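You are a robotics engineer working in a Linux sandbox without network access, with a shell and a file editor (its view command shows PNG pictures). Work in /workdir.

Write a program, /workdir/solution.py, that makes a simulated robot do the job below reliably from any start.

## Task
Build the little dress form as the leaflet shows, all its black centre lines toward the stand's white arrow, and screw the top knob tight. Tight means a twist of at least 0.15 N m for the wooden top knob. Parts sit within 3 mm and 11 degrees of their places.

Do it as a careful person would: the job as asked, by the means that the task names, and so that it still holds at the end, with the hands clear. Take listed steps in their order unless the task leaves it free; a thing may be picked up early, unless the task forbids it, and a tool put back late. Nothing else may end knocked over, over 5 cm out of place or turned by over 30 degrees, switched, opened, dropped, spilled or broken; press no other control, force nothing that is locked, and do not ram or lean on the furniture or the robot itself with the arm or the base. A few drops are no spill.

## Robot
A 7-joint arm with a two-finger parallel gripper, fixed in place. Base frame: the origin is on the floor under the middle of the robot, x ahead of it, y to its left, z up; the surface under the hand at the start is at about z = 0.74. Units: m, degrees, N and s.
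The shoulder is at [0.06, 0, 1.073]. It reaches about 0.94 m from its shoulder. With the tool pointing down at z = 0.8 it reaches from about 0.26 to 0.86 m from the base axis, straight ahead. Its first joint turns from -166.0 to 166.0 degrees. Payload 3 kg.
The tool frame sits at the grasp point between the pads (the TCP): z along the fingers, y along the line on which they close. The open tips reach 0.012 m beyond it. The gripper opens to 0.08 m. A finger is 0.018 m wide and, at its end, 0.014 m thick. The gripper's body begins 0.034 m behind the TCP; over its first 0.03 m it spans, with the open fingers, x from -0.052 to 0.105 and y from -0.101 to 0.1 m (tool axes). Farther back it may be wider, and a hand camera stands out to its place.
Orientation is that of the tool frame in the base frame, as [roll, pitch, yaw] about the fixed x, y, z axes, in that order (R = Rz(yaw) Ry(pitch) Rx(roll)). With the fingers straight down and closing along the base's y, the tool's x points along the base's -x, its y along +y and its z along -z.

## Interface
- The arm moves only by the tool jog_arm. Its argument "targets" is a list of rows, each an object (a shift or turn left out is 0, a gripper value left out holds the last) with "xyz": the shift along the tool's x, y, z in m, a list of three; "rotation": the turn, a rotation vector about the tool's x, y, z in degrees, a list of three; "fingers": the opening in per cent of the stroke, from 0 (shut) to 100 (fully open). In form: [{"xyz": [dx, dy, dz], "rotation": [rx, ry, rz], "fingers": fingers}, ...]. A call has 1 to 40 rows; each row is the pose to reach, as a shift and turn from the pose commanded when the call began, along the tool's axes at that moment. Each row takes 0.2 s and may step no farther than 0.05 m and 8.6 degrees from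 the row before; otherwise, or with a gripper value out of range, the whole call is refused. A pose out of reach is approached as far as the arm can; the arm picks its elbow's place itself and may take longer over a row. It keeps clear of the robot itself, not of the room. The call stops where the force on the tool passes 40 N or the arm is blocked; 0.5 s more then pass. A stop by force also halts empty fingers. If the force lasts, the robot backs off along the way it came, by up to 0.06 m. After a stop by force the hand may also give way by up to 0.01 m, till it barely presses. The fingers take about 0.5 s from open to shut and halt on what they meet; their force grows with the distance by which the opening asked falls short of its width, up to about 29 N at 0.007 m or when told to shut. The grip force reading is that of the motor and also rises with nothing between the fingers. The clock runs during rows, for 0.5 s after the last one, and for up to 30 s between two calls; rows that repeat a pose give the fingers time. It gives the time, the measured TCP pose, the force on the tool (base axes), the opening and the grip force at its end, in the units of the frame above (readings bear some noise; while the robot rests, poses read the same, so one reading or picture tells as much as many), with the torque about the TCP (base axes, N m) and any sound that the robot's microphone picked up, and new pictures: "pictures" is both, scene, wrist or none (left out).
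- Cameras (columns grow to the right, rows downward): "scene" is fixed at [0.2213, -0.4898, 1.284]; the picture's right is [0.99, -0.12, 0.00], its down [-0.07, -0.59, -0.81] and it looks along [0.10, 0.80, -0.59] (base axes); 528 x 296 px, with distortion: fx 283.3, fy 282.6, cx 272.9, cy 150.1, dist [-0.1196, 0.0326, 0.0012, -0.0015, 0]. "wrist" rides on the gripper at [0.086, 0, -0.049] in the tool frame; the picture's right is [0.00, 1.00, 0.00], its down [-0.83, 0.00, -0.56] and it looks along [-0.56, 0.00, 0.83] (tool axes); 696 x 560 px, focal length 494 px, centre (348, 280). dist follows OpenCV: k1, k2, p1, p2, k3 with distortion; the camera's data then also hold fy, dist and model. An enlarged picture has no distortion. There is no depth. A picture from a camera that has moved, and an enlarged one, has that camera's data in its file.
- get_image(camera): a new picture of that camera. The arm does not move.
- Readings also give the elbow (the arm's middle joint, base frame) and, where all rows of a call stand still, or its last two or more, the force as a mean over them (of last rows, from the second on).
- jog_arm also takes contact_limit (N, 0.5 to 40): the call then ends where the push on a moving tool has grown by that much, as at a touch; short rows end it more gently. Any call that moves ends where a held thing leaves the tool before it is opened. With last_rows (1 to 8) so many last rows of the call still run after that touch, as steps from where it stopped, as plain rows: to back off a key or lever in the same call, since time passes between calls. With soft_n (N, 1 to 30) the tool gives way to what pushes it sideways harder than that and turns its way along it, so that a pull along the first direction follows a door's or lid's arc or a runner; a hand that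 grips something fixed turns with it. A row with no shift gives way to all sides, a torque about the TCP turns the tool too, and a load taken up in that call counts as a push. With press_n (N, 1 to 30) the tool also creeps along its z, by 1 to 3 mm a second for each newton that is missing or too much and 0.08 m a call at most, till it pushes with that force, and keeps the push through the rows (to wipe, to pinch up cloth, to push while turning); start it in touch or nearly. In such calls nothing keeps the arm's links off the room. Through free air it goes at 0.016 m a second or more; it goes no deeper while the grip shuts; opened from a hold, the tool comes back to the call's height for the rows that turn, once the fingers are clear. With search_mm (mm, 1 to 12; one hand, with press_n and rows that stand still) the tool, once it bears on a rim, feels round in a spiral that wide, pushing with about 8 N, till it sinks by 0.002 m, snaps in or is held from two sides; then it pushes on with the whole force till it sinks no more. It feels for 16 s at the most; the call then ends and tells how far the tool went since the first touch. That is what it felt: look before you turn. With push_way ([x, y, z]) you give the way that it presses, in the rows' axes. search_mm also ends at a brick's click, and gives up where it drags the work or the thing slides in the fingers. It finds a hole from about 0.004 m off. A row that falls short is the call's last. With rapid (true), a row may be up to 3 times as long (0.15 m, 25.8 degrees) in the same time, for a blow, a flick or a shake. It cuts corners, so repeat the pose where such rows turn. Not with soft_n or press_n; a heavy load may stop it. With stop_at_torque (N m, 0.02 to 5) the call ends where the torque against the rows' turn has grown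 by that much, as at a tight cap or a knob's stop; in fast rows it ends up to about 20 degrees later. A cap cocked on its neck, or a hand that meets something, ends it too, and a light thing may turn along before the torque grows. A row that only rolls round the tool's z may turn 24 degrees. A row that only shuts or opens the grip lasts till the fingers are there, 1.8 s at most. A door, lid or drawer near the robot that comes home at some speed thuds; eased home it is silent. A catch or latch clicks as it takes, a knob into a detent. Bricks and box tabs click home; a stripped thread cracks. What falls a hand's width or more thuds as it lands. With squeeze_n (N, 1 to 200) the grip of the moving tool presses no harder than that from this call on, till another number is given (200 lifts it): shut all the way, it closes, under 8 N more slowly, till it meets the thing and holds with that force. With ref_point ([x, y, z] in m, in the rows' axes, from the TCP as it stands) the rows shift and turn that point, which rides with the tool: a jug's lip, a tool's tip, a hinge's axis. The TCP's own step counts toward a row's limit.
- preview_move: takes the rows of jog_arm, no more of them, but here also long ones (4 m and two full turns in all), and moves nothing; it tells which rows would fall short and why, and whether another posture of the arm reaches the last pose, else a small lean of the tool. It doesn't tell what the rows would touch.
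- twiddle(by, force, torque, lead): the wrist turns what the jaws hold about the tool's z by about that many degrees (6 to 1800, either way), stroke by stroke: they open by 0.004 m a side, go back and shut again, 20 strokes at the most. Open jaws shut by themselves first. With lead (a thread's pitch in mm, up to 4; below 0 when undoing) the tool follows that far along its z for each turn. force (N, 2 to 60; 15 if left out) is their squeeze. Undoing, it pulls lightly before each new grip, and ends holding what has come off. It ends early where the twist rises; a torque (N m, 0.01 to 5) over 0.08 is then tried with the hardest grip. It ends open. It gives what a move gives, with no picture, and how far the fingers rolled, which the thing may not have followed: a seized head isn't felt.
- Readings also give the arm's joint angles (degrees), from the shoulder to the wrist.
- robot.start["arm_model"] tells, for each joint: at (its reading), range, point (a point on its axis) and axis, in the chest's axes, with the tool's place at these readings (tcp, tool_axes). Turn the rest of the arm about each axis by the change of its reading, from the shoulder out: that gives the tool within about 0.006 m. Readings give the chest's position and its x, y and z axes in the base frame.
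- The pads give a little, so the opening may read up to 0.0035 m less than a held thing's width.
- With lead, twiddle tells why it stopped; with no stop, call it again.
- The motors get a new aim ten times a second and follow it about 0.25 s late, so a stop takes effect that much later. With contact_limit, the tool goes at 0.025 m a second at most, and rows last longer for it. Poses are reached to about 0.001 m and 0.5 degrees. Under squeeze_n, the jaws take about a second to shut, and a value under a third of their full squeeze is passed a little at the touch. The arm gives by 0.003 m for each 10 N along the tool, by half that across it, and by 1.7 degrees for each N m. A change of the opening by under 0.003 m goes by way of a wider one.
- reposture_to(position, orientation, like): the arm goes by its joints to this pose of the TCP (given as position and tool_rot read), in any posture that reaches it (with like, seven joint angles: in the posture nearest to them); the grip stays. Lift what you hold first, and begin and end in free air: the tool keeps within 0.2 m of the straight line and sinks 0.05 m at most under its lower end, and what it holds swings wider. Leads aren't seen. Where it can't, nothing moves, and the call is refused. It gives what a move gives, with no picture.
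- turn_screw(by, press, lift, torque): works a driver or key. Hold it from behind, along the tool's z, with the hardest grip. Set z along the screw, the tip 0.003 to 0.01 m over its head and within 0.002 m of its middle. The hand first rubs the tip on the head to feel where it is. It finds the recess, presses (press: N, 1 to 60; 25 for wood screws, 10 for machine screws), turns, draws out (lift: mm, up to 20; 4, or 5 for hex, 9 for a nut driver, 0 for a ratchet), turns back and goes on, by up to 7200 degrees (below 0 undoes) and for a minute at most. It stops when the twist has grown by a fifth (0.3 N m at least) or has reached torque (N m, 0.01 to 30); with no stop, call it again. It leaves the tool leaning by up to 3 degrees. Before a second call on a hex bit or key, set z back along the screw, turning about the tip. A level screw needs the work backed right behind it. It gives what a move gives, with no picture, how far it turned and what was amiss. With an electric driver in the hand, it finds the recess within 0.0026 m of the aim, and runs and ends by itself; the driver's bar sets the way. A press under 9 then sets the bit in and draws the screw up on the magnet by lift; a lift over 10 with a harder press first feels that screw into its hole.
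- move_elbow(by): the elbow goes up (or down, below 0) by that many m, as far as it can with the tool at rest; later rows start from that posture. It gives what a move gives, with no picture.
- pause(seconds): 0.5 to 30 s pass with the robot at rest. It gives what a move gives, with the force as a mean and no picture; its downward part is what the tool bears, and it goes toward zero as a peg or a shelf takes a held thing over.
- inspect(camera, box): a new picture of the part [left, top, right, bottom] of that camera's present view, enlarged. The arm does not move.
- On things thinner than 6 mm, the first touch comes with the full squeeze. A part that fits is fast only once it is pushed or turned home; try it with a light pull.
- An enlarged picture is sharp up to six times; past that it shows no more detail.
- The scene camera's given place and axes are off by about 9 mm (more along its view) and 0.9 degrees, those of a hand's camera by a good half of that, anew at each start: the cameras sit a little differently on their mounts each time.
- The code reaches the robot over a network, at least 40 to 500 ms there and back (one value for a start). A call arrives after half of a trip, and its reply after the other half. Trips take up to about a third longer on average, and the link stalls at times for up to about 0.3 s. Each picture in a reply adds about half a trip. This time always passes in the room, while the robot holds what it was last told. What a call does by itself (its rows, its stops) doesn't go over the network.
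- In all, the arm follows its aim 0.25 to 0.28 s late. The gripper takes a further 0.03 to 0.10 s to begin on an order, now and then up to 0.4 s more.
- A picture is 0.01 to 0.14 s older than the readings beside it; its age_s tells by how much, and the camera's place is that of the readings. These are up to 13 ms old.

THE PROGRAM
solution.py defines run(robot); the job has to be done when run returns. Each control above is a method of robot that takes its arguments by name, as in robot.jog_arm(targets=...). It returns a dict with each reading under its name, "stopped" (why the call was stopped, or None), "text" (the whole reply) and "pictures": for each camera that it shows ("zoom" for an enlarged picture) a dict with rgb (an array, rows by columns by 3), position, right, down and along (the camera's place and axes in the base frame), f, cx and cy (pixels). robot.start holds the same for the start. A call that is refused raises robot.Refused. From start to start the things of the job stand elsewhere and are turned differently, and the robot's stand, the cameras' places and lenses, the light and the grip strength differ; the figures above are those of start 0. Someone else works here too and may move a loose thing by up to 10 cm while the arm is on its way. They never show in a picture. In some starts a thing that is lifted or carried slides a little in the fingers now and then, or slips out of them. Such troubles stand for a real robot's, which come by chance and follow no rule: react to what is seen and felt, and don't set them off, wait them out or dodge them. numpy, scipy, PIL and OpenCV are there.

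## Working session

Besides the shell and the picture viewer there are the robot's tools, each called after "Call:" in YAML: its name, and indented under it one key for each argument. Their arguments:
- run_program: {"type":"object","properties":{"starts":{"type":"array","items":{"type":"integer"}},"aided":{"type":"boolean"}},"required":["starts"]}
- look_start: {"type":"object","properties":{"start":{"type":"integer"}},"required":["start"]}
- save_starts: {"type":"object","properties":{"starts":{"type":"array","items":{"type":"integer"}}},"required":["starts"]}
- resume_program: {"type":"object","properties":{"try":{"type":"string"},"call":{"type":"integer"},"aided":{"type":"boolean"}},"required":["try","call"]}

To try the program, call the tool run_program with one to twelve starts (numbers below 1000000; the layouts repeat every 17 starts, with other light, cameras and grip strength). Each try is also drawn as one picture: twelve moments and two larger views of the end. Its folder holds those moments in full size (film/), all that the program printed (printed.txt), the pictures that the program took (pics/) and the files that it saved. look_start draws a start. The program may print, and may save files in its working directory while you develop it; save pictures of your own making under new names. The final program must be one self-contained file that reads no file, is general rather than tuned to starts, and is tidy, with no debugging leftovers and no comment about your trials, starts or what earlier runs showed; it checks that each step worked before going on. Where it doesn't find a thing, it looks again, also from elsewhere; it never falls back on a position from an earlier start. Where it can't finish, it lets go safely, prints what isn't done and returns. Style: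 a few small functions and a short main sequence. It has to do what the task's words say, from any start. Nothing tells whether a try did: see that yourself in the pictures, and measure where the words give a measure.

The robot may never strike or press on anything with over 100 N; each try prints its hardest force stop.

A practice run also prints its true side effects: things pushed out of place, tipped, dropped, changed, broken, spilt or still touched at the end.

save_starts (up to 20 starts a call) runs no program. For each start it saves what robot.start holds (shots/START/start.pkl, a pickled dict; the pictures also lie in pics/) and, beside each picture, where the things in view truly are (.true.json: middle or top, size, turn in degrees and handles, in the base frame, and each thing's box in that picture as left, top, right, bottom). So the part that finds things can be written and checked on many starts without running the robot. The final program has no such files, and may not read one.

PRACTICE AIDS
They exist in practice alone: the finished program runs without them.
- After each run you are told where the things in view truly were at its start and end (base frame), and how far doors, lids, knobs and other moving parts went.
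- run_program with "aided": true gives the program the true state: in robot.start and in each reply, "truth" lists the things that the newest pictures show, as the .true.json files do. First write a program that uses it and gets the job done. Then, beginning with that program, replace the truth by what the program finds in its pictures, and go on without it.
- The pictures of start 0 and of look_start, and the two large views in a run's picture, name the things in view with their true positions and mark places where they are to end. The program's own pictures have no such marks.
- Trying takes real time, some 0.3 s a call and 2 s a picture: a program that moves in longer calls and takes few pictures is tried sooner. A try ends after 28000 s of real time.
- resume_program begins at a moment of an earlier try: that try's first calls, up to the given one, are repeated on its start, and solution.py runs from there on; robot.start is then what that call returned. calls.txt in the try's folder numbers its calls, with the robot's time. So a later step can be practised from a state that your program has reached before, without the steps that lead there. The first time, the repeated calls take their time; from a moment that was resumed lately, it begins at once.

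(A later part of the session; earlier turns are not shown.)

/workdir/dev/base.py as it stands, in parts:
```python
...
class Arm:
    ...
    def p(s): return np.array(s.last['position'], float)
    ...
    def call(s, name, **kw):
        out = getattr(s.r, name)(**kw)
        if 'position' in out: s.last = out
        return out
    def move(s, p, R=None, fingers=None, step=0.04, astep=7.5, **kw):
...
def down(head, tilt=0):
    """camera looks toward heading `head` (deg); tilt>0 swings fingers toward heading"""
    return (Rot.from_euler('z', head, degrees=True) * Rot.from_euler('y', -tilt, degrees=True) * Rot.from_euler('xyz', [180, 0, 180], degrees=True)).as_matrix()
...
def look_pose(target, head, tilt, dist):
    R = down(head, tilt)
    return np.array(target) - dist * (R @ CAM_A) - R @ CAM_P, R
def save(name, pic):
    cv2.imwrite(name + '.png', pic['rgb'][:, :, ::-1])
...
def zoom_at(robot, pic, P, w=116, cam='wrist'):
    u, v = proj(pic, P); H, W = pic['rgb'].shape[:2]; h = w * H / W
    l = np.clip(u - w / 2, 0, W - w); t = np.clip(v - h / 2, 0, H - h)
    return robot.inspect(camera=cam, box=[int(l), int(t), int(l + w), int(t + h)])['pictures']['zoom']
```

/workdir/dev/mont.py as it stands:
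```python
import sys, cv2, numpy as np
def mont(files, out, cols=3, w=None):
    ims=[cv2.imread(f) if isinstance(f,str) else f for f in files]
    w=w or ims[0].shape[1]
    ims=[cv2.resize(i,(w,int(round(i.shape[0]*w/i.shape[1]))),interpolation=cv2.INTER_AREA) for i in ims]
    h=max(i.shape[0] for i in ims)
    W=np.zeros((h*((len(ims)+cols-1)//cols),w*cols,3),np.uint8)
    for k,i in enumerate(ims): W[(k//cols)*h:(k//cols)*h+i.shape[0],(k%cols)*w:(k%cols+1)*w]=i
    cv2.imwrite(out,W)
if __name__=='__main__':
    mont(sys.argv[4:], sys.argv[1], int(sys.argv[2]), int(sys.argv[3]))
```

View /workdir/m.png

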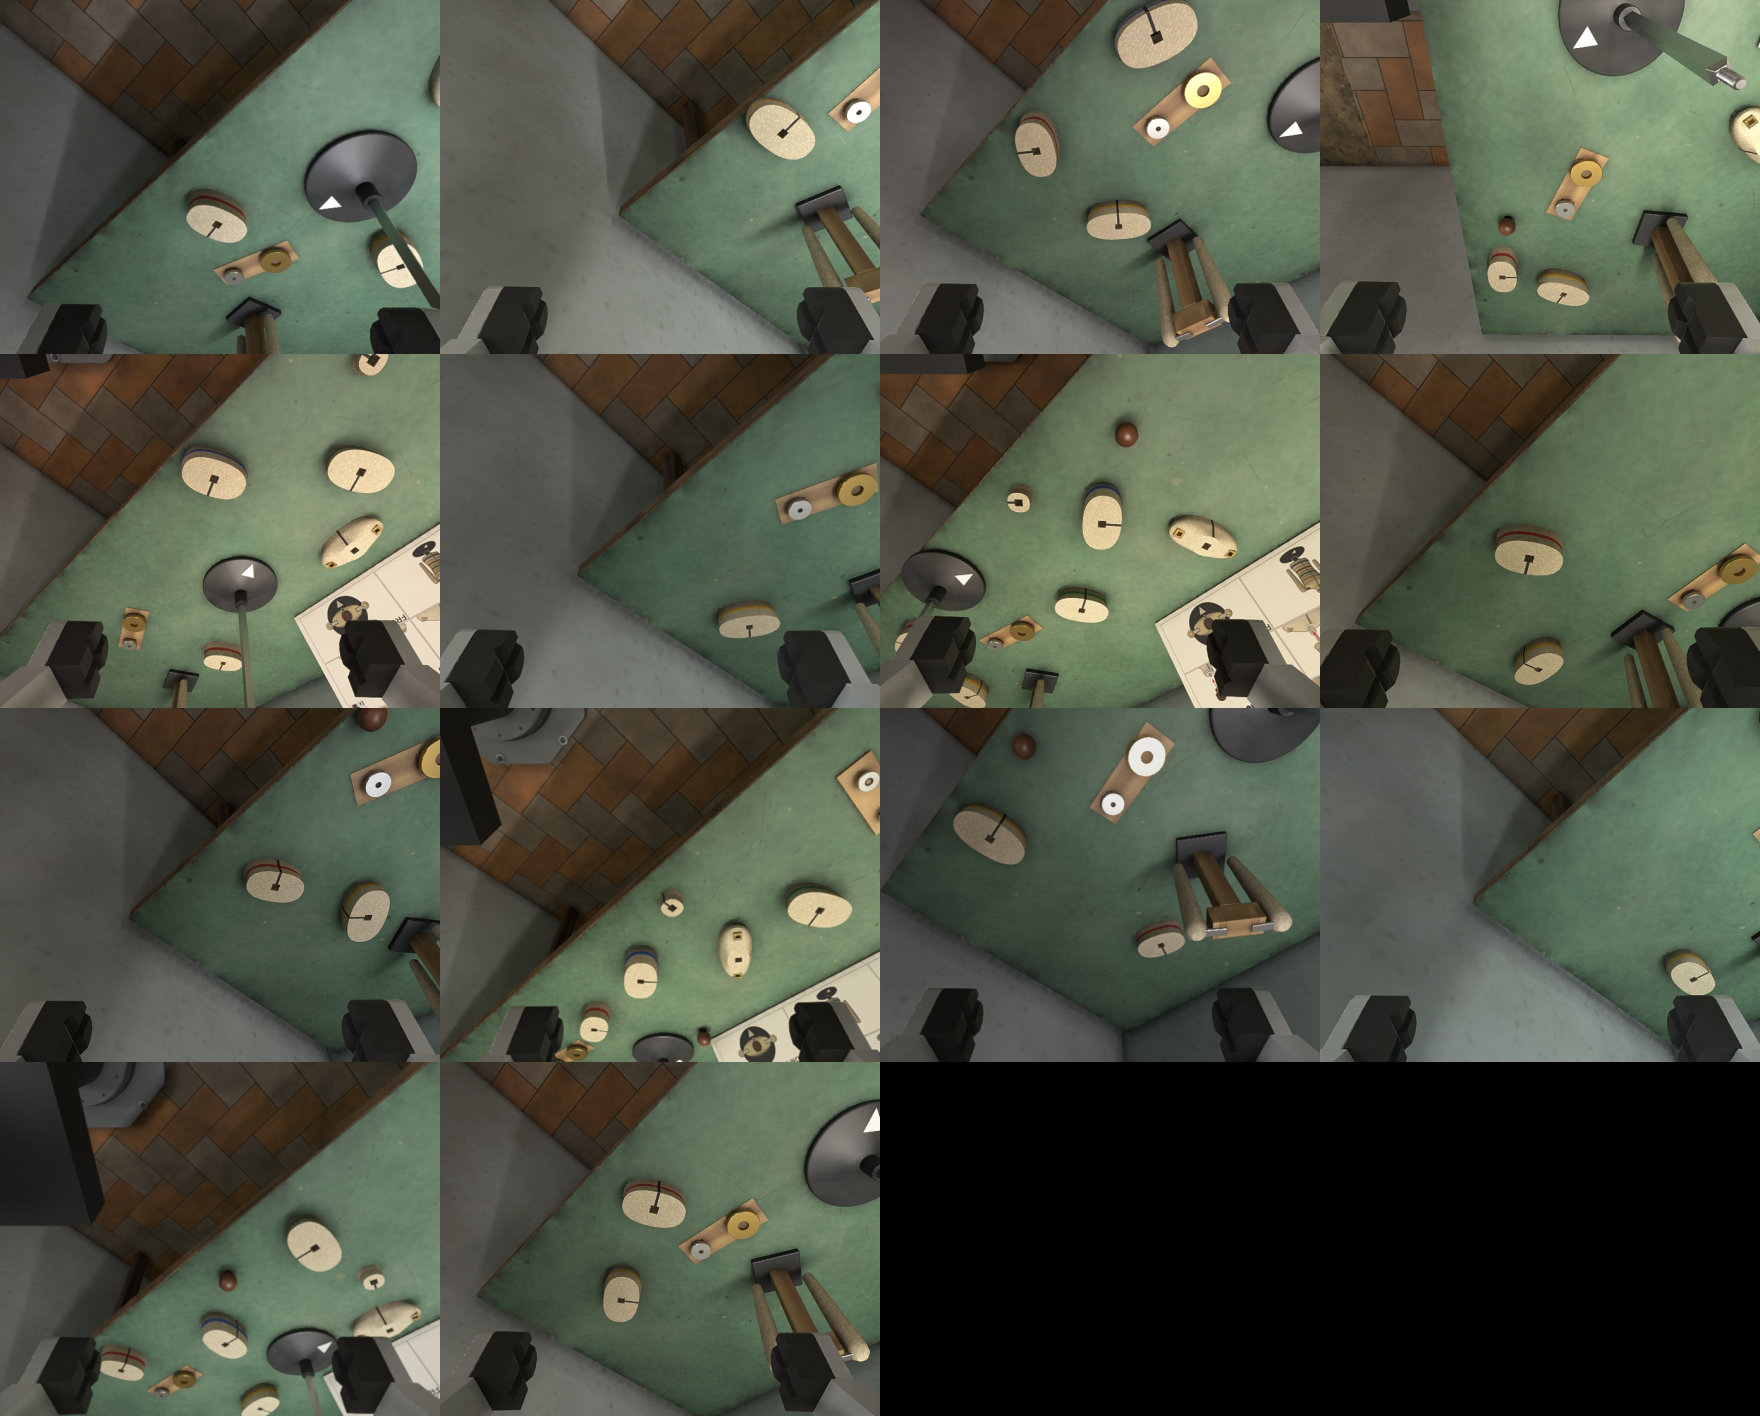

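```bash
cd /workdir; cat > dev/aid1.py <<'E'
def wrap(a): return (a + 180) % 360 - 180
def j7ok(xy, head):
    j7 = wrap(np.degrees(np.arctan2(xy[1], xy[0] - 0.06)) - head)
    if j7 > 115: j7 -= 360
    return j7 if j7 > -205 else None
def fmt(o): return f"t={o['t']} p={o['position']} rot={o['tool_rot']} F={o['contact_force']} M={o['moment']} gap={o['finger_gap']} g={o['grasp_force']} stop={o['stopped']}"
def travel(a, p, head, z=1.06, fingers=None):
    """joint-7-aware travel"""
    if a.p[2] < z - 0.002: a.move([a.p[0], a.p[1], z])
    p0, R0 = a.p, a.R
    j_now = a.last['joint angles']
    h0 = np.degrees(np.arctan2(-R0[1, 0], -R0[0, 0]))
    az0 = np.degrees(np.arctan2(p0[1], p0[0] - 0.06)); az1 = np.degrees(np.arctan2(p[1], p[0] - 0.06))
    dh = (az1 - j7ok(p, head)) - (az0 - j_now[6]); dh = dh + wrap(head - h0 - dh)
    n = int(max(1, np.ceil(abs(dh) / 8), np.ceil(np.linalg.norm(np.array([p[0], p[1], z]) - p0) / 0.04)))
    k = int(np.ceil(abs(dh) / 150)) or 1
    for i in range(k):
        f = (i + 1) / k
        a.move(p0 + f * (np.array([p[0], p[1], z]) - p0), down(h0 + dh * f), fingers=fingers)
def settle(a, p, R):
    for i in range(3):
        e = np.linalg.norm(a.p - p)
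        if e < 0.0003: break
        a.move(p, R)
    print('   settle', i, np.round((a.p - p) * 1000, 1))
def run(robot):
    a = Arm(robot)
    T = {}
    for t in robot.start['truth']: T.setdefault(t['name'], t)
    S = np.array(T['form stand']['centre'][:2]); sy = T['form stand']['yaw']
    for name, zg, w in [('brass seat ring', .7555, .045), ('hip section', .768, .056), ('waist section', .764, .051), ('rib section', .760, .055), ('chest section', .764, .058), ('shoulder section', .756, .054), ('neck section', .755, .032), ('steel neck ring', .7555, .03), ('wooden top knob', .761, .027)]:
        t = T[name]; c = np.array(t['centre'][:2])
        opts = []
        for k in (0, 180):
            h1 = t['yaw'] + k; h2 = sy + k
            if 'section' not in name: h1 = np.degrees(np.arctan2(c[1], c[0])) + 30; h2 = 60
            if 'ring' in name: h1 = t['yaw']
            if j7ok(c, h1) is not None and j7ok(S, h2) is not None: opts.append((abs(j7ok(c, h1) + 45) + abs(j7ok(S, h2) + 45), h1, h2))
        _, h1, h2 = min(opts)
        print(name, h1, h2)
        travel(a, c, h1, fingers=min(100, (w + .02) / .08 * 100))
        a.move([*c, zg + .04], down(h1)); settle(a, np.array([*c, zg + .04]), down(h1))
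        o = a.move([*c, zg], down(h1), contact_limit=8); print(' down', fmt(o))
        o = a.call('jog_arm', targets=[dict(fingers=0)], squeeze_n=200); print(' grip', fmt(o))
        off = a.R.T @ (np.array([*c, 0]) - [*a.p[:2], 0]); off[1] = 0
        o = a.move(a.p + [0, 0, .05], pictures='wrist'); print(' lift', fmt(o))
        zb = a.p[2] - .05 - t['foot_top_z'][0]
        R = down(h2); P = np.array([*S, 0]) - R @ off
        travel(a, P, h2)
        P[2] = .989 + zb + .004
        a.move(P, R); settle(a, P, R)
        o = robot.get_image(camera='wrist'); zoom_at(robot, o['pictures']['wrist'], [*S, .989], 200)
        zend = 0.962 if name[:4] not in ('neck', 'stee', 'wood') else .95 + zb
        o = a.move([*P[:2], zend], R, contact_limit=4, pictures='wrist'); print(' thread', fmt(o), 'bottom', o['position'][2] - zb)
        if o['stopped'] and o['position'][2] - zb > (.985 if name[:4] in ('stee', 'neck') else .96) and 'knob' not in name:
            o = a.call('jog_arm', targets=[{}] * 3, press_n=6, search_mm=3); print(o['text'])
            o = a.move([*a.p[:2], zend], contact_limit=4, pictures='wrist'); print(' thread', fmt(o), 'bottom', o['position'][2] - zb)
        if 'knob' in name:
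            o = a.call('jog_arm', targets=[{}] * 3, press_n=4, search_mm=3); print(o['text'])
            for i in range(4):
                o = a.call('twiddle', by=1800, lead=1.0, torque=0.25); print(o['text'])
                robot.get_image(camera='wrist')
        o = a.call('jog_arm', targets=[dict(fingers=min(100, (w + .02) / .08 * 100))] * 4, pictures='wrist'); print(o['text'])
        o = a.move([*a.p[:2], 1.06], pictures='wrist')
        print([(x['name'], x['centre'], x['yaw'], x['tilt']) for x in o['truth'] if x['name'] in (name, 'form stand')])
E
cat dev/base.py dev/aid1.py > solution.py
python3 - <<'E'
import pickle, numpy as np
for n in 'post_top post_side base brass hip shoulder neck wooden rest1 rest2'.split():
    w,z=pickle.load(open(f'/workdir/runs/004_start0/{n}.pkl','rb'))
    print(n, w['position'], z['position'], z['f'], z['cx'], z['cy'], z['rgb'].shape)
E
```

```text
post_top [0.2447 0.1355 1.1825] [0.2447 0.1356 1.1825] 2966.0 348.0 289.0 (560, 696, 3)
post_side [0.3872 0.0237 1.0537] [0.3872 0.0237 1.0537] 2966.0 348.0 295.0 (560, 696, 3)
base [0.1711 0.0742 1.1083] [0.171  0.0744 1.1084] 1719.4 365.4 281.7 (560, 696, 3)
brass [0.4602 0.1504 1.0245] [0.4599 0.1503 1.0244] 1376.2 361.9 284.2 (560, 696, 3)
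hip [0.2631 0.3259 1.0324] [0.2631 0.3257 1.0323] 1376.2 356.4 284.2 (560, 696, 3)
shoulder [0.3935 0.2685 1.0276] [0.3933 0.2682 1.027 ] 1376.2 348.0 289.7 (560, 696, 3)
neck [0.351  0.3637 1.0232] [0.351  0.3637 1.0232] 2944.9 371.8 280.0 (560, 696, 3)
wooden [0.1596 0.4145 1.0294] [0.1597 0.4144 1.0294] 2944.9 365.9 286.0 (560, 696, 3)
rest1 [0.6563 0.177  1.181 ] [0.656  0.177  1.1815] 1719.4 351.5 281.7 (560, 696, 3)
rest2 [0.5196 0.0538 1.0046] [0.5194 0.0536 1.0045] 954.6 351.9 285.8 (560, 696, 3)
```

Call:
run_program:
  starts: [0]
  aided: true

```text
start 0: the program ran to its end; ended at 559 s after 183 calls; force stops 1, the hardest at 40 N; side effects: none; picture: runs/005_start0/film.png
truly, at the start (base frame, m): form stand middle [0.352, 0.226, 0.864], turned 20.0 degrees; brass seat ring middle [0.578, 0.187, 0.751], turned 129.0 degrees; hip section middle [0.341, 0.42, 0.758], turned -126.0 degrees; waist section middle [0.496, 0.074, 0.756], turned 51.0 degrees; rib section middle [0.197, 0.374, 0.754], turned -42.0 degrees; chest section middle [0.674, -0.053, 0.756], turned -64.0 degrees; shoulder section middle [0.495, 0.336, 0.755], turned 92.0 degrees; neck section middle [0.437, 0.451, 0.75], turned -36.0 degrees; steel neck ring middle [0.623, 0.133, 0.751], turned 129.0 degrees; padded arm middle [0.732, 0.202, 0.835], turned -48.0 degrees; padded arm middle [0.691, 0.248, 0.835], turned 132.0 degrees; wooden top knob middle [0.205, 0.529, 0.755], turned 86.0 degrees; ring rest middle [0.599, 0.162, 0.744], turned -51.0 degrees; arm rest middle [0.711, 0.225, 0.82], turned -48.0 degrees
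truly, at the end (base frame, m): form stand middle [0.352, 0.226, 0.864], turned 20.0 degrees; hip section middle [0.352, 0.226, 0.814], turned 20.0 degrees; waist section middle [0.489, 0.149, 0.756], turned 50.0 degrees; rib section middle [0.352, 0.226, 0.846], turned 20.0 degrees; chest section middle [0.352, 0.226, 0.876], turned 20.0 degrees; shoulder section middle [0.352, 0.226, 0.907], turned 20.0 degrees; neck section middle [0.437, 0.451, 0.75], turned -36.0 degrees; steel neck ring middle [0.352, 0.227, 0.976], turned 59.0 degrees; padded arm middle [0.732, 0.202, 0.835], turned -48.0 degrees; padded arm middle [0.691, 0.248, 0.835], turned 132.0 degrees; wooden top knob middle [0.352, 0.226, 0.994], turned 96.0 degrees; ring rest middle [0.597, 0.161, 0.744], turned -52.0 degrees; arm rest middle [0.711, 0.225, 0.82], turned -48.0 degrees
ct_force: [-0.1, 0.7, 0.6]
mean force: [-0.11, -0.02, 0.13]
moment: [0.0, 0.0, -0.02]
finger_gap: 0.0406
grasp_force: 0.0
joint angles: [3.1, -32.0, 35.3, 155.7, 22.8, 53.0, 111.0]
elbow: [-0.0526, 0.0422, 1.3778]
chest position: [0.0, -0.0001, 1.073]
chest axes: [[1.0, 0.0, 0.0], [0.0, 1.0, 0.0], [0.0, 0.0, 1.0]]
stops so far: 1, the hardest at 40 N
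fingers rolled: 1050.0
strokes: 7
t: 486.0
position: [0.3521, 0.2259, 1.0008]
tool_rot: [179.3, -0.5, 88.9]
contact_force: [0.3, 0.3, 0.5]
mean force: [0.04, -0.18, 0.06]
moment: [-0.03, -0.03, 0.02]
finger_gap: 0.0405
grasp_force: 0.1
joint angles: [2.8, -32.0, 35.8, 156.0, 23.1, 52.3, 111.1]
elbow: [-0.0544, 0.0458, 1.3745]
chest position: [0.0, -0.0001, 1.073]
chest axes: [[1.0, 0.0, 0.0], [0.0, 1.0, 0.0], [0.0, 0.0, 1.0]]
stops so far: 1, the hardest at 40 N
fingers rolled: 900.0
strokes: 6
t: 540.1
position: [0.3521, 0.2262, 0.9999]
tool_rot: [180.0, 1.0, -130.7]
contact_force: [-0.3, 1.0, 0.1]
mean force: [-0.12, 0.18, 0.14]
moment: [0.0, -0.01, -0.01]
finger_gap: 0.0404
grasp_force: 0.0
joint angles: [28.6, -26.8, 9.5, 157.1, 5.9, 48.7, -16.1]
elbow: [-0.0084, -0.0184, 1.3904]
chest position: [0.0, -0.0001, 1.073]
chest axes: [[1.0, 0.0, 0.0], [0.0, 1.0, 0.0], [0.0, 0.0, 1.0]]
stops so far: 1, the hardest at 40 N
fingers rolled: 491.0
strokes: 6
stopped: the twist at the wrist rose to the torque asked for
t: 554.4
position: [0.3523, 0.2264, 0.9999]
tool_rot: [179.6, 1.0, -163.6]
contact_force: [-0.3, -0.1, 0.9]
mean force: [0.21, 0.07, -0.08]
moment: [0.01, 0.01, -0.01]
finger_gap: 0.0402
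grasp_force: 0.0
joint angles: [22.6, -27.4, 15.7, 157.0, 9.5, 48.9, 14.0]
elbow: [-0.0199, -0.007, 1.3942]
chest position: [0.0, -0.0001, 1.073]
chest axes: [[1.0, 0.0, 0.0], [0.0, 1.0, 0.0], [0.0, 0.0, 1.0]]
stops so far: 1, the hardest at 40 N
fingers rolled: 29.0
strokes: 2
stopped: the twist at the wrist rose to the torque asked for
t: 556.9
position: [0.3523, 0.2264, 0.9999]
tool_rot: [179.6, 1.0, -163.6]
contact_force: [0.0, 0.1, 0.2]
mean force: [0.08, 0.06, -0.02]
moment: [-0.02, 0.0, -0.01]
finger_gap: 0.047
grasp_force: 0.0
joint angles: [22.6, -27.4, 15.7, 157.0, 9.5, 48.9, 14.0]
elbow: [-0.0199, -0.007, 1.3942]
joints allow a turn about the tool's z of: [130.0, -280.0]
chest position: [0.0, -0.0001, 1.073]
chest axes: [[1.0, 0.0, 0.0], [0.0, 1.0, 0.0], [0.0, 0.0, 1.0]]
stops so far: 1, the hardest at 40 N
[('form stand', [0.352, 0.226, 0.864], 20.0, 0), ('wooden top knob', [0.352, 0.226, 0.994], 96.0, 0)]
```

```bash
cd /workdir; grep -vE '^(chest|elbow|joint|moment|contact_force|tool_rot|finger_gap|grasp_force|t:|mean|stops so)' runs/005_start0/printed.txt | cut -c1-260
```

```text
brass seat ring 129.0 60
   settle 2 [ 0.1 -0.1 -0.1]
 down t=12.7 p=[0.5783, 0.1869, 0.7552] rot=[179.9, -0.3, -51.0] F=[0.0, 0.8, 0.5] M=[0.02, 0.04, -0.04] gap=0.0649 g=0.1 stop=None
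 grip t=14.5 p=[0.578, 0.1868, 0.7555] rot=[-179.7, 0.0, -51.0] F=[0.1, -1.0, -0.1] M=[-0.01, -0.03, -0.03] gap=0.0442 g=28.8 stop=None
 lift t=15.8 p=[0.5772, 0.1879, 0.8054] rot=[-179.8, -0.1, -50.9] F=[0.5, 0.2, -0.7] M=[-0.02, -0.03, 0.01] gap=0.0442 g=29.0 stop=None
   settle 2 [ 0.7 -0.4  0.4]
 thread t=29.6 p=[0.3512, 0.2256, 0.9615] rot=[-179.9, 0.2, -120.0] F=[-0.2, 0.0, -0.8] M=[-0.02, -0.02, 0.02] gap=0.0442 g=29.1 stop=None bottom 0.9541000000000001
position: [0.3513, 0.2256, 0.9615]
heard: thud
[('form stand', [0.352, 0.226, 0.864], 20.0, 0), ('brass seat ring', [0.352, 0.227, 0.793], 61.0, 0)]
hip section 54.0 200.0
   settle 2 [ 0.6 -0.8  0.8]
 down t=45.1 p=[0.3401, 0.421, 0.7682] rot=[179.8, 0.0, -125.9] F=[0.0, 0.3, -0.1] M=[-0.01, 0.02, 0.0] gap=0.076 g=0.0 stop=None
 grip t=47.0 p=[0.3401, 0.4208, 0.7674] rot=[179.8, 0.0, -125.9] F=[-0.4, -0.4, -0.2] M=[0.01, 0.0, 0.04] gap=0.0549 g=29.1 stop=None
 lift t=48.2 p=[0.3396, 0.4206, 0.8181] rot=[179.8, 0.0, -125.9] F=[-0.1, 0.2, -0.2] M=[-0.03, -0.01, 0.0] gap=0.0549 g=29.4 stop=None
   settle 2 [ 0.2  0.2 -0.9]
 thread t=64.5 p=[0.3513, 0.2256, 0.963] rot=[180.0, -0.1, 20.0] F=[2.9, 2.9, -1.0] M=[-0.01, 0.0, 0.0] gap=0.0549 g=29.0 stop=None bottom 0.9349
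position: [0.3514, 0.2257, 0.9627]
heard: thud
[('form stand', [0.352, 0.226, 0.864], 20.0, 0), ('hip section', [0.352, 0.226, 0.814], 20.0, 0)]
waist section 51.0 20.0
   settle 2 [ 0.1 -0.7  0.6]
 down t=81.5 p=[0.4962, 0.0745, 0.763] rot=[179.9, -0.1, -128.9] F=[-0.1, 0.0, -0.2] M=[0.0, 0.01, 0.02] gap=0.0705 g=0.1 stop=None
 grip t=83.0 p=[0.496, 0.0745, 0.7629] rot=[-179.6, 0.2, -129.4] F=[-0.1, 0.0, 0.6] M=[0.02, 0.03, 0.01] gap=0.0 g=22.7 stop=None
 lift t=84.3 p=[0.496, 0.0745, 0.8138] rot=[-179.6, 0.2, -129.4] F=[0.0, 0.6, -0.7] M=[-0.01, 0.02, -0.01] gap=0.0 g=22.3 stop=None
   settle 2 [-0.4  0.3  0.2]
 thread t=96.6 p=[0.3519, 0.226, 1.0009] rot=[-180.0, -0.4, -160.3] F=[-0.3, -0.5, 1.0] M=[-0.03, -0.02, 0.01] gap=0.0 g=23.1 stop=stopped in row 1: the force on the tool changed by as much as was asked; the commanded pose now lies on the row's line, as far al
position: [0.3526, 0.2255, 1.0011]
the tool went since the first touch: [0.0006, -0.0005, 0.0]
 thread t=115.6 p=[0.3523, 0.2254, 1.0011] rot=[179.8, -0.3, -159.8] F=[-0.8, -0.8, 2.0] M=[0.01, 0.03, 0.03] gap=0.0 g=22.5 stop=stopped in row 1: the force on the tool changed by as much as was asked; the commanded pose now lies on the row's line, as far alo
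position: [0.3524, 0.2251, 1.0011]
[('form stand', [0.352, 0.226, 0.864], 20.0, 0), ('waist section', [0.489, 0.149, 0.756], 50.0, 0)]
rib section 138.0 200.0
   settle 2 [-0.6  0.3 -0.1]
 down t=131.8 p=[0.1974, 0.3724, 0.7611] rot=[-179.9, -0.1, -42.0] F=[-0.3, -0.8, 0.0] M=[0.0, -0.05, 0.0] gap=0.0746 g=0.0 stop=None
 grip t=133.6 p=[0.1975, 0.3723, 0.7612] rot=[-179.8, -0.1, -42.0] F=[0.6, -0.4, 1.2] M=[0.01, -0.03, 0.01] gap=0.0539 g=29.1 stop=None
 lift t=134.9 p=[0.1977, 0.3726, 0.8112] rot=[-179.9, -0.2, -42.1] F=[0.6, 0.7, -0.3] M=[0.06, -0.03, -0.02] gap=0.0539 g=28.9 stop=None
   settle 2 [-0.6 -0.   0. ]
 thread t=148.0 p=[0.3529, 0.2258, 0.9917] rot=[-179.9, 0.3, 19.8] F=[-1.7, 0.4, 0.9] M=[0.04, 0.01, 0.0] gap=0.0539 g=28.8 stop=stopped in row 2: the force on the tool changed by as much as was asked; the commanded pose now lies on the row's line, as far alon
position: [0.3527, 0.2267, 0.9545]
the tool went since the first touch: [-0.0004, 0.0005, 0.0]
 thread t=174.5 p=[0.3525, 0.2265, 0.9548] rot=[-179.9, 0.3, 20.0] F=[4.2, 0.7, -0.5] M=[-0.02, -0.03, 0.03] gap=0.0536 g=29.0 stop=stopped in row 1: the force on the tool changed by as much as was asked; the commanded pose now lies on the row's line, as far a
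position: [0.3528, 0.2265, 0.9549]
heard: thud
[('form stand', [0.352, 0.226, 0.864], 20.0, 0), ('rib section', [0.352, 0.226, 0.846], 20.0, 0)]
   settle 2 [ 0.  -0.3 -0.2]
 down t=196.1 p=[0.6735, -0.0531, 0.7642] rot=[179.8, -0.2, 115.7] F=[0.6, 1.1, 0.0] M=[0.02, 0.0, -0.04] gap=0.0779 g=0.0 stop=None
 grip t=197.9 p=[0.6736, -0.0533, 0.7643] rot=[-179.9, 0.2, 116.0] F=[0.6, -1.1, 2.3] M=[-0.04, -0.11, -0.03] gap=0.0568 g=28.8 stop=None
 lift t=199.2 p=[0.673, -0.0542, 0.8128] rot=[-179.7, 0.0, 116.0] F=[-0.7, -0.2, -1.4] M=[-0.02, -0.01, -0.02] gap=0.0568 g=29.0 stop=None
   settle 1 [-0.2 -0.  -0.2]
 thread t=211.6 p=[0.3521, 0.2264, 0.9726] rot=[-179.9, 0.1, -159.9] F=[-0.1, -1.0, -0.4] M=[-0.01, 0.01, 0.01] gap=0.0568 g=28.9 stop=stopped in row 2: the force on the tool changed by as much as was asked; the commanded pose now lies on the row's line, as fa
position: [0.3522, 0.2264, 0.9725]
heard: thud
[('form stand', [0.352, 0.226, 0.864], 20.0, 0), ('chest section', [0.352, 0.226, 0.876], 20.0, 0)]
shoulder section 92.0 20.0
   settle 2 [-0.1  0.2  0. ]
 down t=225.6 p=[0.495, 0.3354, 0.7552] rot=[-179.8, 0.3, -87.9] F=[0.9, 1.1, 0.7] M=[0.0, 0.0, 0.0] gap=0.0738 g=0.1 stop=None
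 grip t=227.4 p=[0.4949, 0.3355, 0.7554] rot=[-179.8, 0.3, -87.9] F=[0.4, 0.4, -0.1] M=[-0.01, -0.04, 0.0] gap=0.0517 g=29.4 stop=None
 lift t=228.7 p=[0.4948, 0.3357, 0.8052] rot=[-179.8, 0.2, -87.8] F=[-1.3, -0.2, 0.0] M=[-0.01, 0.0, 0.01] gap=0.0517 g=29.5 stop=None
   settle 2 [-0.3 -0.7  0. ]
 thread t=242.1 p=[0.3518, 0.2252, 0.9848] rot=[179.8, 0.1, -159.8] F=[-0.3, -0.1, -0.7] M=[-0.01, 0.01, 0.01] gap=0.0517 g=28.9 stop=stopped in row 2: the force on the tool changed by as much as was asked; the commanded pose now lies on the row's line, as far
position: [0.3508, 0.2257, 0.9544]
the tool went since the first touch: [-0.0008, -0.0001, 0.0]
 thread t=263.7 p=[0.3508, 0.2255, 0.9545] rot=[179.9, 0.3, -159.6] F=[3.5, 3.3, -1.1] M=[-0.02, -0.01, 0.02] gap=0.0517 g=28.8 stop=stopped in row 1: the force on the tool changed by as much as was asked; the commanded pose now lies on the row's line, as far 
position: [0.3509, 0.2257, 0.9544]
[('form stand', [0.352, 0.226, 0.864], 21.0, 0), ('shoulder section', [0.352, 0.226, 0.907], 20.0, 0)]
neck section 144.0 200.0
   settle 2 [ 1.  -0.2 -0.5]
 down t=279.7 p=[0.4388, 0.452, 0.7848] rot=[-179.5, 0.3, -36.4] F=[-0.1, -0.4, 0.4] M=[0.0, 0.02, -0.01] gap=0.0516 g=0.1 stop=stopped in row 1: the force on the tool passed its limit at 40 N (the readings are from after the stop); the commanded pose is now t
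 grip t=281.2 p=[0.4388, 0.452, 0.785] rot=[-179.6, 0.3, -36.4] F=[0.3, 0.6, 0.3] M=[0.01, 0.03, -0.05] gap=0.0001 g=22.1 stop=None
 lift t=282.5 p=[0.4382, 0.452, 0.8353] rot=[-179.6, 0.3, -36.4] F=[-0.1, 0.5, -0.6] M=[-0.01, -0.03, -0.01] gap=0.0001 g=22.7 stop=None
   settle 2 [-0.4 -0.1 -0.6]
 thread t=295.6 p=[0.3527, 0.2256, 1.001] rot=[-180.0, 0.2, 19.9] F=[-0.5, 0.2, 1.1] M=[-0.01, -0.02, 0.0] gap=0.0001 g=22.5 stop=stopped in row 2: the force on the tool changed by as much as was asked; the commanded pose now lies on the row's line, as far alo
position: [0.3527, 0.2256, 1.0011]
[('form stand', [0.352, 0.226, 0.864], 21.0, 0), ('neck section', [0.437, 0.451, 0.75], -36.0, 0)]
steel neck ring 129.0 60
   settle 2 [0.1 0.1 0. ]
 down t=310.3 p=[0.6228, 0.1333, 0.7547] rot=[179.6, 0.1, -51.0] F=[-0.5, 1.3, 0.3] M=[-0.04, -0.02, 0.0] gap=0.0498 g=0.1 stop=None
 grip t=311.6 p=[0.6228, 0.1333, 0.7549] rot=[179.7, 0.1, -51.0] F=[-0.1, -0.3, 1.3] M=[-0.01, -0.01, -0.04] gap=0.0288 g=28.9 stop=None
 lift t=312.9 p=[0.6225, 0.1336, 0.8052] rot=[179.6, 0.1, -51.0] F=[-0.1, 0.8, -0.8] M=[-0.02, -0.04, 0.01] gap=0.0288 g=28.7 stop=None
   settle 0 [ 0.  -0.  -0.2]
 thread t=322.2 p=[0.3526, 0.2265, 0.9946] rot=[-179.9, -0.1, -120.0] F=[-0.1, -0.6, -1.6] M=[0.0, -0.01, 0.02] gap=0.0288 g=29.3 stop=stopped in row 1: the force on the tool changed by as much as was asked; the commanded pose now lies on the row's line, as fa
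position: [0.3522, 0.2261, 0.9793]
the tool went since the first touch: [-0.0004, -0.0002, -0.015]
stopped in row 3: it sank and bears again, or is held from two sides; the commanded pose is now the measured one
 thread t=327.3 p=[0.3522, 0.2261, 0.9792] rot=[-179.9, -0.1, -120.0] F=[-0.1, -0.5, 1.8] M=[0.0, -0.04, 0.0] gap=0.0288 g=28.9 stop=stopped in row 1: the force on the tool changed by as much as was asked; the commanded pose now lies on the row's line, as far 
position: [0.3522, 0.2261, 0.9792]
[('form stand', [0.352, 0.226, 0.864], 21.0, 0), ('steel neck ring', [0.352, 0.226, 0.976], 60.0, 2)]
wooden top knob 98.81747339075575 60
   settle 2 [-0.2  0.7  1. ]
 down t=342.1 p=[0.2046, 0.5287, 0.7608] rot=[179.9, -0.4, -81.2] F=[0.6, 0.4, -0.4] M=[0.01, 0.0, -0.02] gap=0.047 g=0.1 stop=None
 grip t=343.4 p=[0.2046, 0.5286, 0.7609] rot=[179.9, -0.3, -81.2] F=[-0.4, -0.2, -0.8] M=[0.01, -0.02, 0.0] gap=0.0256 g=29.1 stop=None
 lift t=344.9 p=[0.2054, 0.5277, 0.8111] rot=[179.9, -0.3, -81.2] F=[0.1, -0.6, 0.1] M=[-0.01, 0.0, 0.0] gap=0.0256 g=29.1 stop=None
   settle 2 [0.4 0.2 0.4]
 thread t=357.5 p=[0.3516, 0.2257, 1.006] rot=[179.9, -0.1, -120.4] F=[0.6, 0.5, 0.5] M=[-0.02, 0.01, 0.02] gap=0.0256 g=29.1 stop=stopped in row 1: the force on the tool changed by as much as was asked; the commanded pose now lies on the row's line, as far al
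position: [0.3529, 0.2249, 1.0062]
the tool went since the first touch: [0.0011, -0.0007, 0.0003]
stopped in row 3: it sank and bears again, or is held from two sides; the commanded pose is now the measured one
position: [0.3521, 0.2263, 1.0036]
fingers rolled: 1050.0
strokes: 7
position: [0.3521, 0.2259, 1.0008]
fingers rolled: 900.0
strokes: 6
position: [0.3521, 0.2262, 0.9999]
fingers rolled: 491.0
strokes: 6
stopped: the twist at the wrist rose to the torque asked for
position: [0.3523, 0.2264, 0.9999]
fingers rolled: 29.0
strokes: 2
stopped: the twist at the wrist rose to the torque asked for
position: [0.3523, 0.2264, 0.9999]
[('form stand', [0.352, 0.226, 0.864], 20.0, 0), ('wooden top knob', [0.352, 0.226, 0.994], 96.0, 0)]
```

View /workdir/runs/005_start0/film.png

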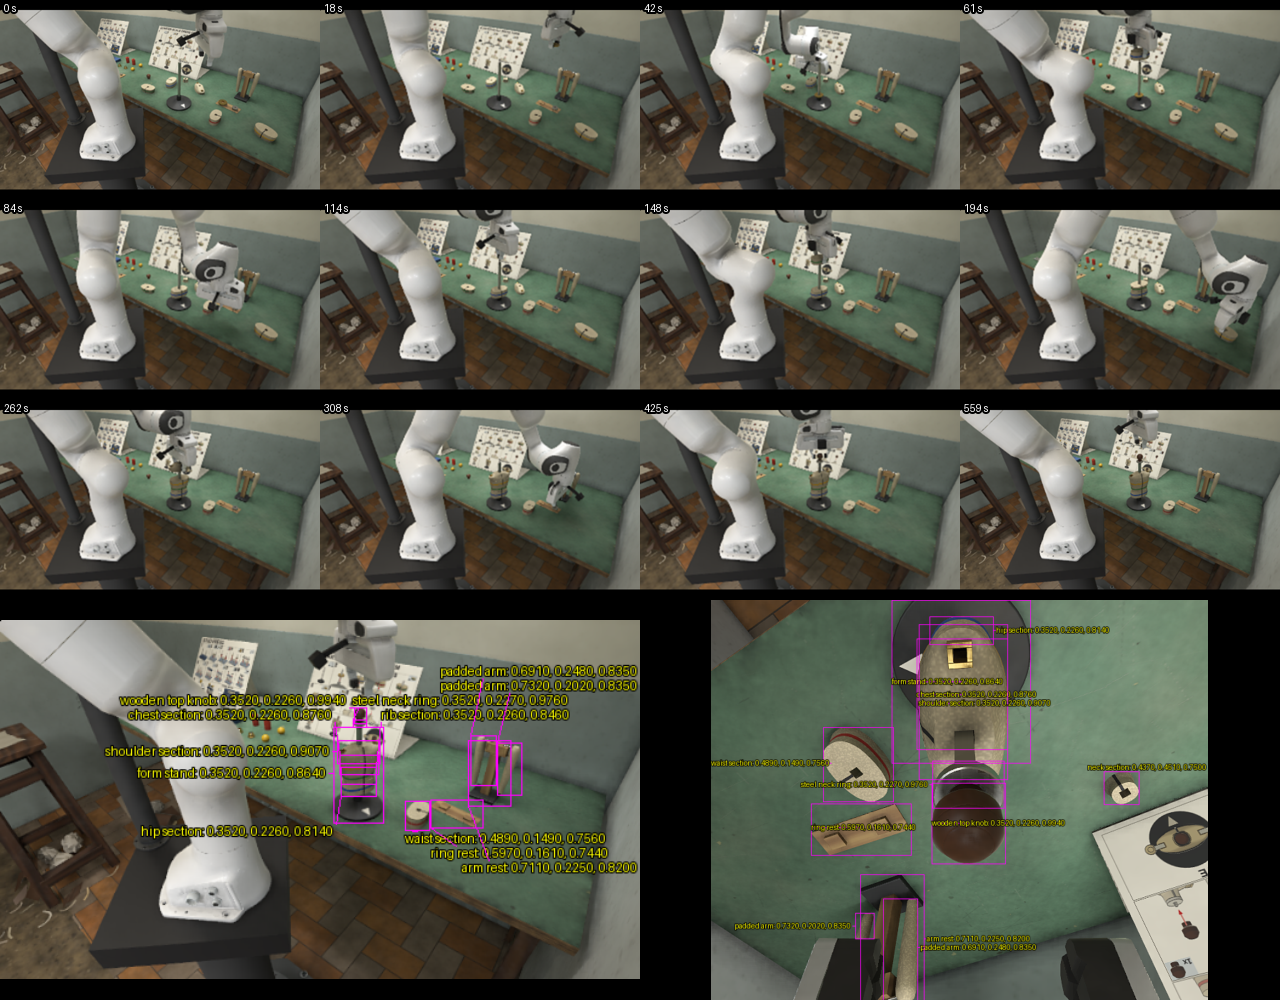

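```bash
cd /workdir; python3 - <<'E'
s=open('dev/aid1.py').read()
open('dev/aidlib.py','w').write(s[:s.index('def run(robot)')])
E
cat > dev/exp2.py <<'E'
def run(robot):
    a = Arm(robot)
    T = {}
    for t in robot.start['truth']: T.setdefault(t['name'], t)
    S = np.array(T['form stand']['centre'][:2]); sy = T['form stand']['yaw']
    R = down(40)
    travel(a, S, 40, z=1.02, fingers=30)
    offs = [(x, 0) for x in (-.02, -.026, -.032, -.038, -.044, -.05, -.056, -.064)] + [(x, y) for y in (-.04, .04, -.08, .08) for x in (-.02, -.028, -.036, -.046)] + \
           [(0, y) for y in (-.11, -.10, -.09, .09, .10, .11)] + [(x, 0) for x in (.03, .045, .06, .075, .09, .103, .112)] + [(.04, .02), (.04, -.02), (.04, .05), (.086, .018), (.086, .028), (.086, -.018), (.086, -.028)]
    for x, y in offs:
        P = np.array([*S, 0]) - R @ [x, y, 0]
        z0 = .975 if x < 0.05 else .99
        a.move([*a.p[:2], 1.005]); a.move([*P[:2], 1.005], R); a.move([*P[:2], z0], R)
        o = a.move([*P[:2], .85], R, contact_limit=2.5)
        print((x, y), np.round(a.R.T @ (np.array([*S, .989]) - a.p), 4), o['contact_force'], bool(o['stopped']))
    a.move([*a.p[:2], 1.03])
    travel(a, S, sy, z=1.03, fingers=40)
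    a.move([*S, .9585], down(sy))
    print(fmt(a.call('pause', seconds=1)), a.last['text'])
    print(fmt(a.call('jog_arm', targets=[dict(fingers=0)])))
    print(fmt(a.move(a.p + [0, 0, .012], step=.004)))
    print(a.call('pause', seconds=1)['text'])
    print(fmt(a.move(a.p + [.03, .07, 0], step=.01)))
    print(fmt(a.move(a.p + [0, 0, -.02], contact_limit=8)))
    print(fmt(a.call('jog_arm', targets=[dict(fingers=40)] * 3)))
    a.move([*a.p[:2], 1.06])
    def view(name, P, head, tilt, dist, w):
        p, R = look_pose(P, head, tilt, dist)
        a.move([a.p[0], a.p[1], max(a.p[2], 1.06)])
        a.move([p[0], p[1], max(p[2], 1.06)], R, fingers=100)
        a.move(p, R); a.call('pause', seconds=1)
        o = robot.get_image(camera='wrist')
        save(name, zoom_at(robot, o['pictures']['wrist'], P, w))
    view('rr', [.599, .162, .748], 0, 30, .33, 240)
    travel(a, [.732, .202], 132, fingers=60)
    a.move([.732, .202, .93], down(132)); a.call('pause', seconds=1); robot.get_image(camera='wrist')
    c = np.array([.732, .202]) - 0.010 * np.array([np.cos(np.radians(132)), np.sin(np.radians(132))])
    a.move([*c, .93], down(132))
    print(fmt(a.move([*c, .899], down(132), contact_limit=5)))
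    print(fmt(a.call('jog_arm', targets=[dict(fingers=0)], pictures='wrist')))
    print(fmt(a.move(a.p + [0, 0, .05], step=.01, pictures='both')))
    print(a.call('pause', seconds=2)['text'])
    sc = robot.get_image(camera='scene')['pictures']['scene']
    save('held', zoom_at(robot, sc, a.p + [0, 0, -.03], 110, 'scene'))
    save('held2', zoom_at(robot, sc, a.p + [0, 0, .05], 150, 'scene'))
    print(fmt(a.move(a.p + [0, 0, -.05], contact_limit=5)))
    print(fmt(a.call('jog_arm', targets=[dict(fingers=60)] * 3)))
    a.move([*a.p[:2], 1.06])
E
cat dev/base.py dev/aidlib.py dev/exp2.py > solution.py
```

```text
(no output)
```

Call:
run_program:
  starts: [0]
  aided: true

```text
start 0: the program ran to its end; ended at 412 s after 210 calls; force stops 2, the hardest at 40 N; side effects: none; picture: runs/006_start0/film.png
truly, at the start (base frame, m): form stand middle [0.352, 0.226, 0.864], turned 20.0 degrees; brass seat ring middle [0.578, 0.187, 0.751], turned 129.0 degrees; hip section middle [0.341, 0.42, 0.758], turned -126.0 degrees; waist section middle [0.496, 0.074, 0.756], turned 51.0 degrees; rib section middle [0.197, 0.374, 0.754], turned -42.0 degrees; chest section middle [0.674, -0.053, 0.756], turned -64.0 degrees; shoulder section middle [0.495, 0.336, 0.755], turned 92.0 degrees; neck section middle [0.437, 0.451, 0.75], turned -36.0 degrees; steel neck ring middle [0.623, 0.133, 0.751], turned 129.0 degrees; padded arm middle [0.732, 0.202, 0.835], turned -48.0 degrees; padded arm middle [0.691, 0.248, 0.835], turned 132.0 degrees; wooden top knob middle [0.205, 0.529, 0.755], turned 86.0 degrees; ring rest middle [0.599, 0.162, 0.744], turned -51.0 degrees; arm rest middle [0.711, 0.225, 0.82], turned -48.0 degrees
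truly, at the end (base frame, m): form stand middle [0.382, 0.296, 0.864], turned 20.0 degrees; brass seat ring middle [0.578, 0.187, 0.751], turned 129.0 degrees; hip section middle [0.341, 0.42, 0.758], turned -126.0 degrees; waist section middle [0.496, 0.074, 0.756], turned 51.0 degrees; rib section middle [0.197, 0.374, 0.754], turned -42.0 degrees; chest section middle [0.674, -0.053, 0.756], turned -64.0 degrees; shoulder section middle [0.495, 0.336, 0.755], turned 92.0 degrees; neck section middle [0.437, 0.451, 0.75], turned -36.0 degrees; steel neck ring middle [0.623, 0.133, 0.751], turned 129.0 degrees; padded arm middle [0.732, 0.202, 0.835], turned -48.0 degrees; padded arm middle [0.691, 0.248, 0.835], turned 132.0 degrees; wooden top knob middle [0.205, 0.529, 0.755], turned 86.0 degrees; arm rest middle [0.711, 0.225, 0.82], turned -48.0 degrees; ring rest middle [0.599, 0.162, 0.744], turned -51.0 degrees
.0, 9.5]
elbow: [0.0035, 0.0125, 1.3981]
chest position: [0.0, -0.0001, 1.073]
chest axes: [[1.0, 0.0, 0.0], [0.0, 1.0, 0.0], [0.0, 0.0, 1.0]]
stops so far: 2, the hardest at 40 N
t=363.8 p=[0.3502, 0.2254, 0.9581] rot=[-179.9, -0.5, -159.9] F=[-0.6, 1.5, 0.8] M=[0.06, -0.04, 0.0] gap=0.0099 g=28.4 stop=None
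t=365.5 p=[0.3499, 0.226, 0.9705] rot=[-179.7, -0.9, -159.9] F=[0.4, -0.2, -13.3] M=[0.09, -0.02, -0.02] gap=0.0099 g=28.7 stop=None
t: 367.4
position: [0.3504, 0.2258, 0.97]
tool_rot: [-179.7, -0.6, -159.9]
contact_force: [0.0, 0.2, -14.6]
mean force: [0.13, 0.21, -14.43]
moment: [-0.02, 0.06, 0.0]
finger_gap: 0.0099
grasp_force: 28.7
joint angles: [18.6, -23.7, 20.5, 158.1, 11.3, 45.5, 9.3]
elbow: [-0.0036, 0.0097, 1.3952]
chest position: [0.0002, 0.0, 1.073]
chest axes: [[1.0, 0.0, -0.0002], [0.0, 1.0, -0.0001], [0.0002, 0.0001, 1.0]]
stops so far: 2, the hardest at 40 N
t=369.9 p=[0.3805, 0.2957, 0.9705] rot=[-180.0, -0.5, -159.9] F=[0.1, -0.3, -15.4] M=[-0.06, 0.04, 0.02] gap=0.0099 g=29.3 stop=None
t=371.7 p=[0.3808, 0.296, 0.958] rot=[-179.9, -0.5, -159.9] F=[-1.8, -1.1, -10.3] M=[-0.08, 0.03, -0.02] gap=0.0099 g=29.3 stop=stopped in row 1: the force on the tool changed by as much as was asked; the commanded pose now lies on the row's line, as far along as the tool got
t=373.4 p=[0.3811, 0.2955, 0.958] rot=[-179.6, -0.4, -159.9] F=[0.3, 0.2, 0.5] M=[0.01, -0.01, 0.0] gap=0.0321 g=0.0 stop=None
t=397.1 p=[0.7389, 0.1946, 0.8988] rot=[179.7, -0.2, -48.1] F=[0.0, 0.3, 0.8] M=[0.01, 0.01, -0.02] gap=0.048 g=0.1 stop=None
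t=398.4 p=[0.7388, 0.1945, 0.8989] rot=[179.7, -0.2, -48.1] F=[0.2, -0.9, -0.5] M=[-0.02, -0.03, 0.01] gap=0.023 g=28.9 stop=None
t=400.7 p=[0.7394, 0.1943, 0.949] rot=[179.7, -0.2, -48.1] F=[0.0, 0.2, -0.5] M=[-0.01, 0.0, -0.02] gap=0.023 g=29.4 stop=None
t: 404.0
position: [0.7394, 0.1944, 0.9491]
tool_rot: [179.7, -0.2, -48.1]
contact_force: [0.6, 0.0, -1.0]
mean force: [0.03, 0.05, -0.21]
moment: [-0.03, -0.04, -0.01]
finger_gap: 0.023
grasp_force: 28.7
joint angles: [4.9, 35.7, 14.1, 86.2, -9.9, 59.5, -110.4]
elbow: [0.305, 0.0411, 1.2811]
chest position: [0.0, -0.0001, 1.073]
chest axes: [[1.0, 0.0, 0.0], [0.0, 1.0, 0.0], [0.0, 0.0, 1.0]]
stops so far: 2, the hardest at 40 N
t=408.6 p=[0.7385, 0.1945, 0.8991] rot=[179.7, -0.3, -48.1] F=[0.7, -1.2, 0.7] M=[-0.05, 0.01, -0.03] gap=0.023 g=28.8 stop=None
t=410.3 p=[0.7384, 0.1946, 0.8992] rot=[179.7, -0.3, -48.1] F=[0.3, 0.2, -0.6] M=[-0.01, 0.02, 0.0] gap=0.0478 g=0.1 stop=None
```

```bash
cd /workdir; grep '^(' runs/006_start0/printed.txt; D=runs/006_start0; ls $D/pics | grep png; python3 dev/mont.py m.png 3 600 $D/rr.png $D/held.png $D/held2.png $(ls $D/pics/*wrist.png | tail -3)
```

```text
(-0.02, 0) [-0.0204 -0.0013 -0.0408] [-3.4, -2.7, 2.6] True
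(-0.026, 0) [-0.0269 -0.0003 -0.0612] [0.2, -0.4, -0.4] True
(-0.032, 0) [-0.0316 -0.0012 -0.0453] [-0.5, 0.2, 0.2] True
(-0.038, 0) [-0.0377  0.0002 -0.0449] [-0.4, 0.2, -0.8] True
(-0.044, 0) [-0.0428  0.0003 -0.045 ] [-0.2, -0.3, 1.1] True
(-0.05, 0) [-0.0511 -0.0001 -0.0453] [0.4, 0.3, 0.3] True
(-0.056, 0) [-0.0568  0.0005 -0.0627] [-2.1, -2.2, 3.6] True
(-0.064, 0) [-0.0641 -0.0014 -0.1403] [0.2, 0.5, -0.6] False
(-0.02, -0.04) [-0.0206 -0.0402 -0.0419] [-1.6, -0.8, 3.7] True
(-0.028, -0.04) [-0.0278 -0.0407 -0.0866] [-2.7, -0.8, 1.5] True
(-0.036, -0.04) [-0.0366 -0.0409 -0.1107] [0.0, 0.4, 0.7] True
(-0.046, -0.04) [-0.046  -0.042  -0.1385] [-0.4, 0.3, 0.1] False
(-0.02, 0.04) [-0.0182  0.0398 -0.0362] [-0.9, 0.0, 0.7] True
(-0.028, 0.04) [-0.0277  0.0399 -0.1237] [-1.6, -0.9, 1.3] True
(-0.036, 0.04) [-0.0365  0.0401 -0.1396] [0.4, -0.2, 0.9] False
(-0.046, 0.04) [-0.0473  0.0394 -0.1392] [0.8, 0.0, 0.2] False
(-0.02, -0.08) [-0.0206 -0.0802 -0.0409] [-0.1, 0.2, 0.0] True
(-0.028, -0.08) [-0.0286 -0.08   -0.0896] [-0.9, -1.1, 0.5] True
(-0.036, -0.08) [-0.0363 -0.0808 -0.1315] [-3.4, -1.0, 3.9] True
(-0.046, -0.08) [-0.0462 -0.0807 -0.1382] [0.6, 0.5, 0.2] False
(-0.02, 0.08) [-0.0203  0.079  -0.0388] [-0.6, 0.0, -0.2] True
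(-0.028, 0.08) [-0.0277  0.08   -0.1393] [-0.2, -0.1, -0.8] False
(-0.036, 0.08) [-0.0361  0.0809 -0.139 ] [-0.5, 1.0, 0.3] False
(-0.046, 0.08) [-0.0468  0.081  -0.1398] [-0.7, 0.9, -0.1] False
(0, -0.11) [ 0.0009 -0.1117 -0.1384] [-0.1, 0.1, 0.9] False
(0, -0.1) [-0.0004 -0.1008 -0.0409] [-0.6, 0.4, 0.4] True
(0, -0.09) [ 0.0007 -0.0899 -0.0348] [-0.6, -0.2, 1.7] True
(0, 0.09) [ 0.0004  0.0893 -0.0343] [-0.5, -0.5, -0.6] True
(0, 0.1) [ 0.0011  0.1001 -0.0405] [1.0, -0.4, 1.8] True
(0, 0.11) [ 0.0006  0.1096 -0.1392] [0.6, -1.1, 0.3] False
(0.03, 0) [ 0.0296 -0.001  -0.0886] [-2.3, -0.4, 2.3] True
(0.045, 0) [ 0.0447 -0.0014 -0.082 ] [-0.1, 0.5, 0.2] True
(0.06, 0) [ 0.06   -0.0007 -0.0762] [-0.2, 0.0, 1.7] True
(0.075, 0) [ 0.0744  0.0002 -0.0628] [-0.7, -0.5, 1.8] True
(0.09, 0) [ 0.0896 -0.0018 -0.0522] [-0.7, 0.7, 0.5] True
(0.103, 0) [ 0.1025 -0.0004 -0.0559] [-0.5, 0.1, 0.4] True
(0.112, 0) [ 0.1121  0.0007 -0.072 ] [1.5, 1.4, 0.7] True
(0.04, 0.02) [ 0.0399  0.0198 -0.1096] [0.4, -0.7, 0.5] True
(0.04, -0.02) [ 0.0388 -0.0204 -0.1081] [-0.1, 0.2, -0.1] True
(0.04, 0.05) [ 0.0408  0.0498 -0.14  ] [-0.1, 1.0, 0.5] False
(0.086, 0.018) [ 0.0858  0.0177 -0.0764] [-0.2, -0.8, -0.3] True
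(0.086, 0.028) [ 0.0863  0.0293 -0.1394] [0.1, -0.1, 0.7] False
(0.086, -0.018) [ 0.0862 -0.0186 -0.0874] [-0.6, 0.3, -0.1] True
(0.086, -0.028) [ 0.0848 -0.0295 -0.1396] [-0.2, -0.5, 0.6] False
000_scene.png
000_wrist.png
230_wrist.png
231_zoom.png
236_wrist.png
240_wrist.png
241_scene.png
241_wrist.png
243_scene.png
244_zoom.png
245_zoom.png
```

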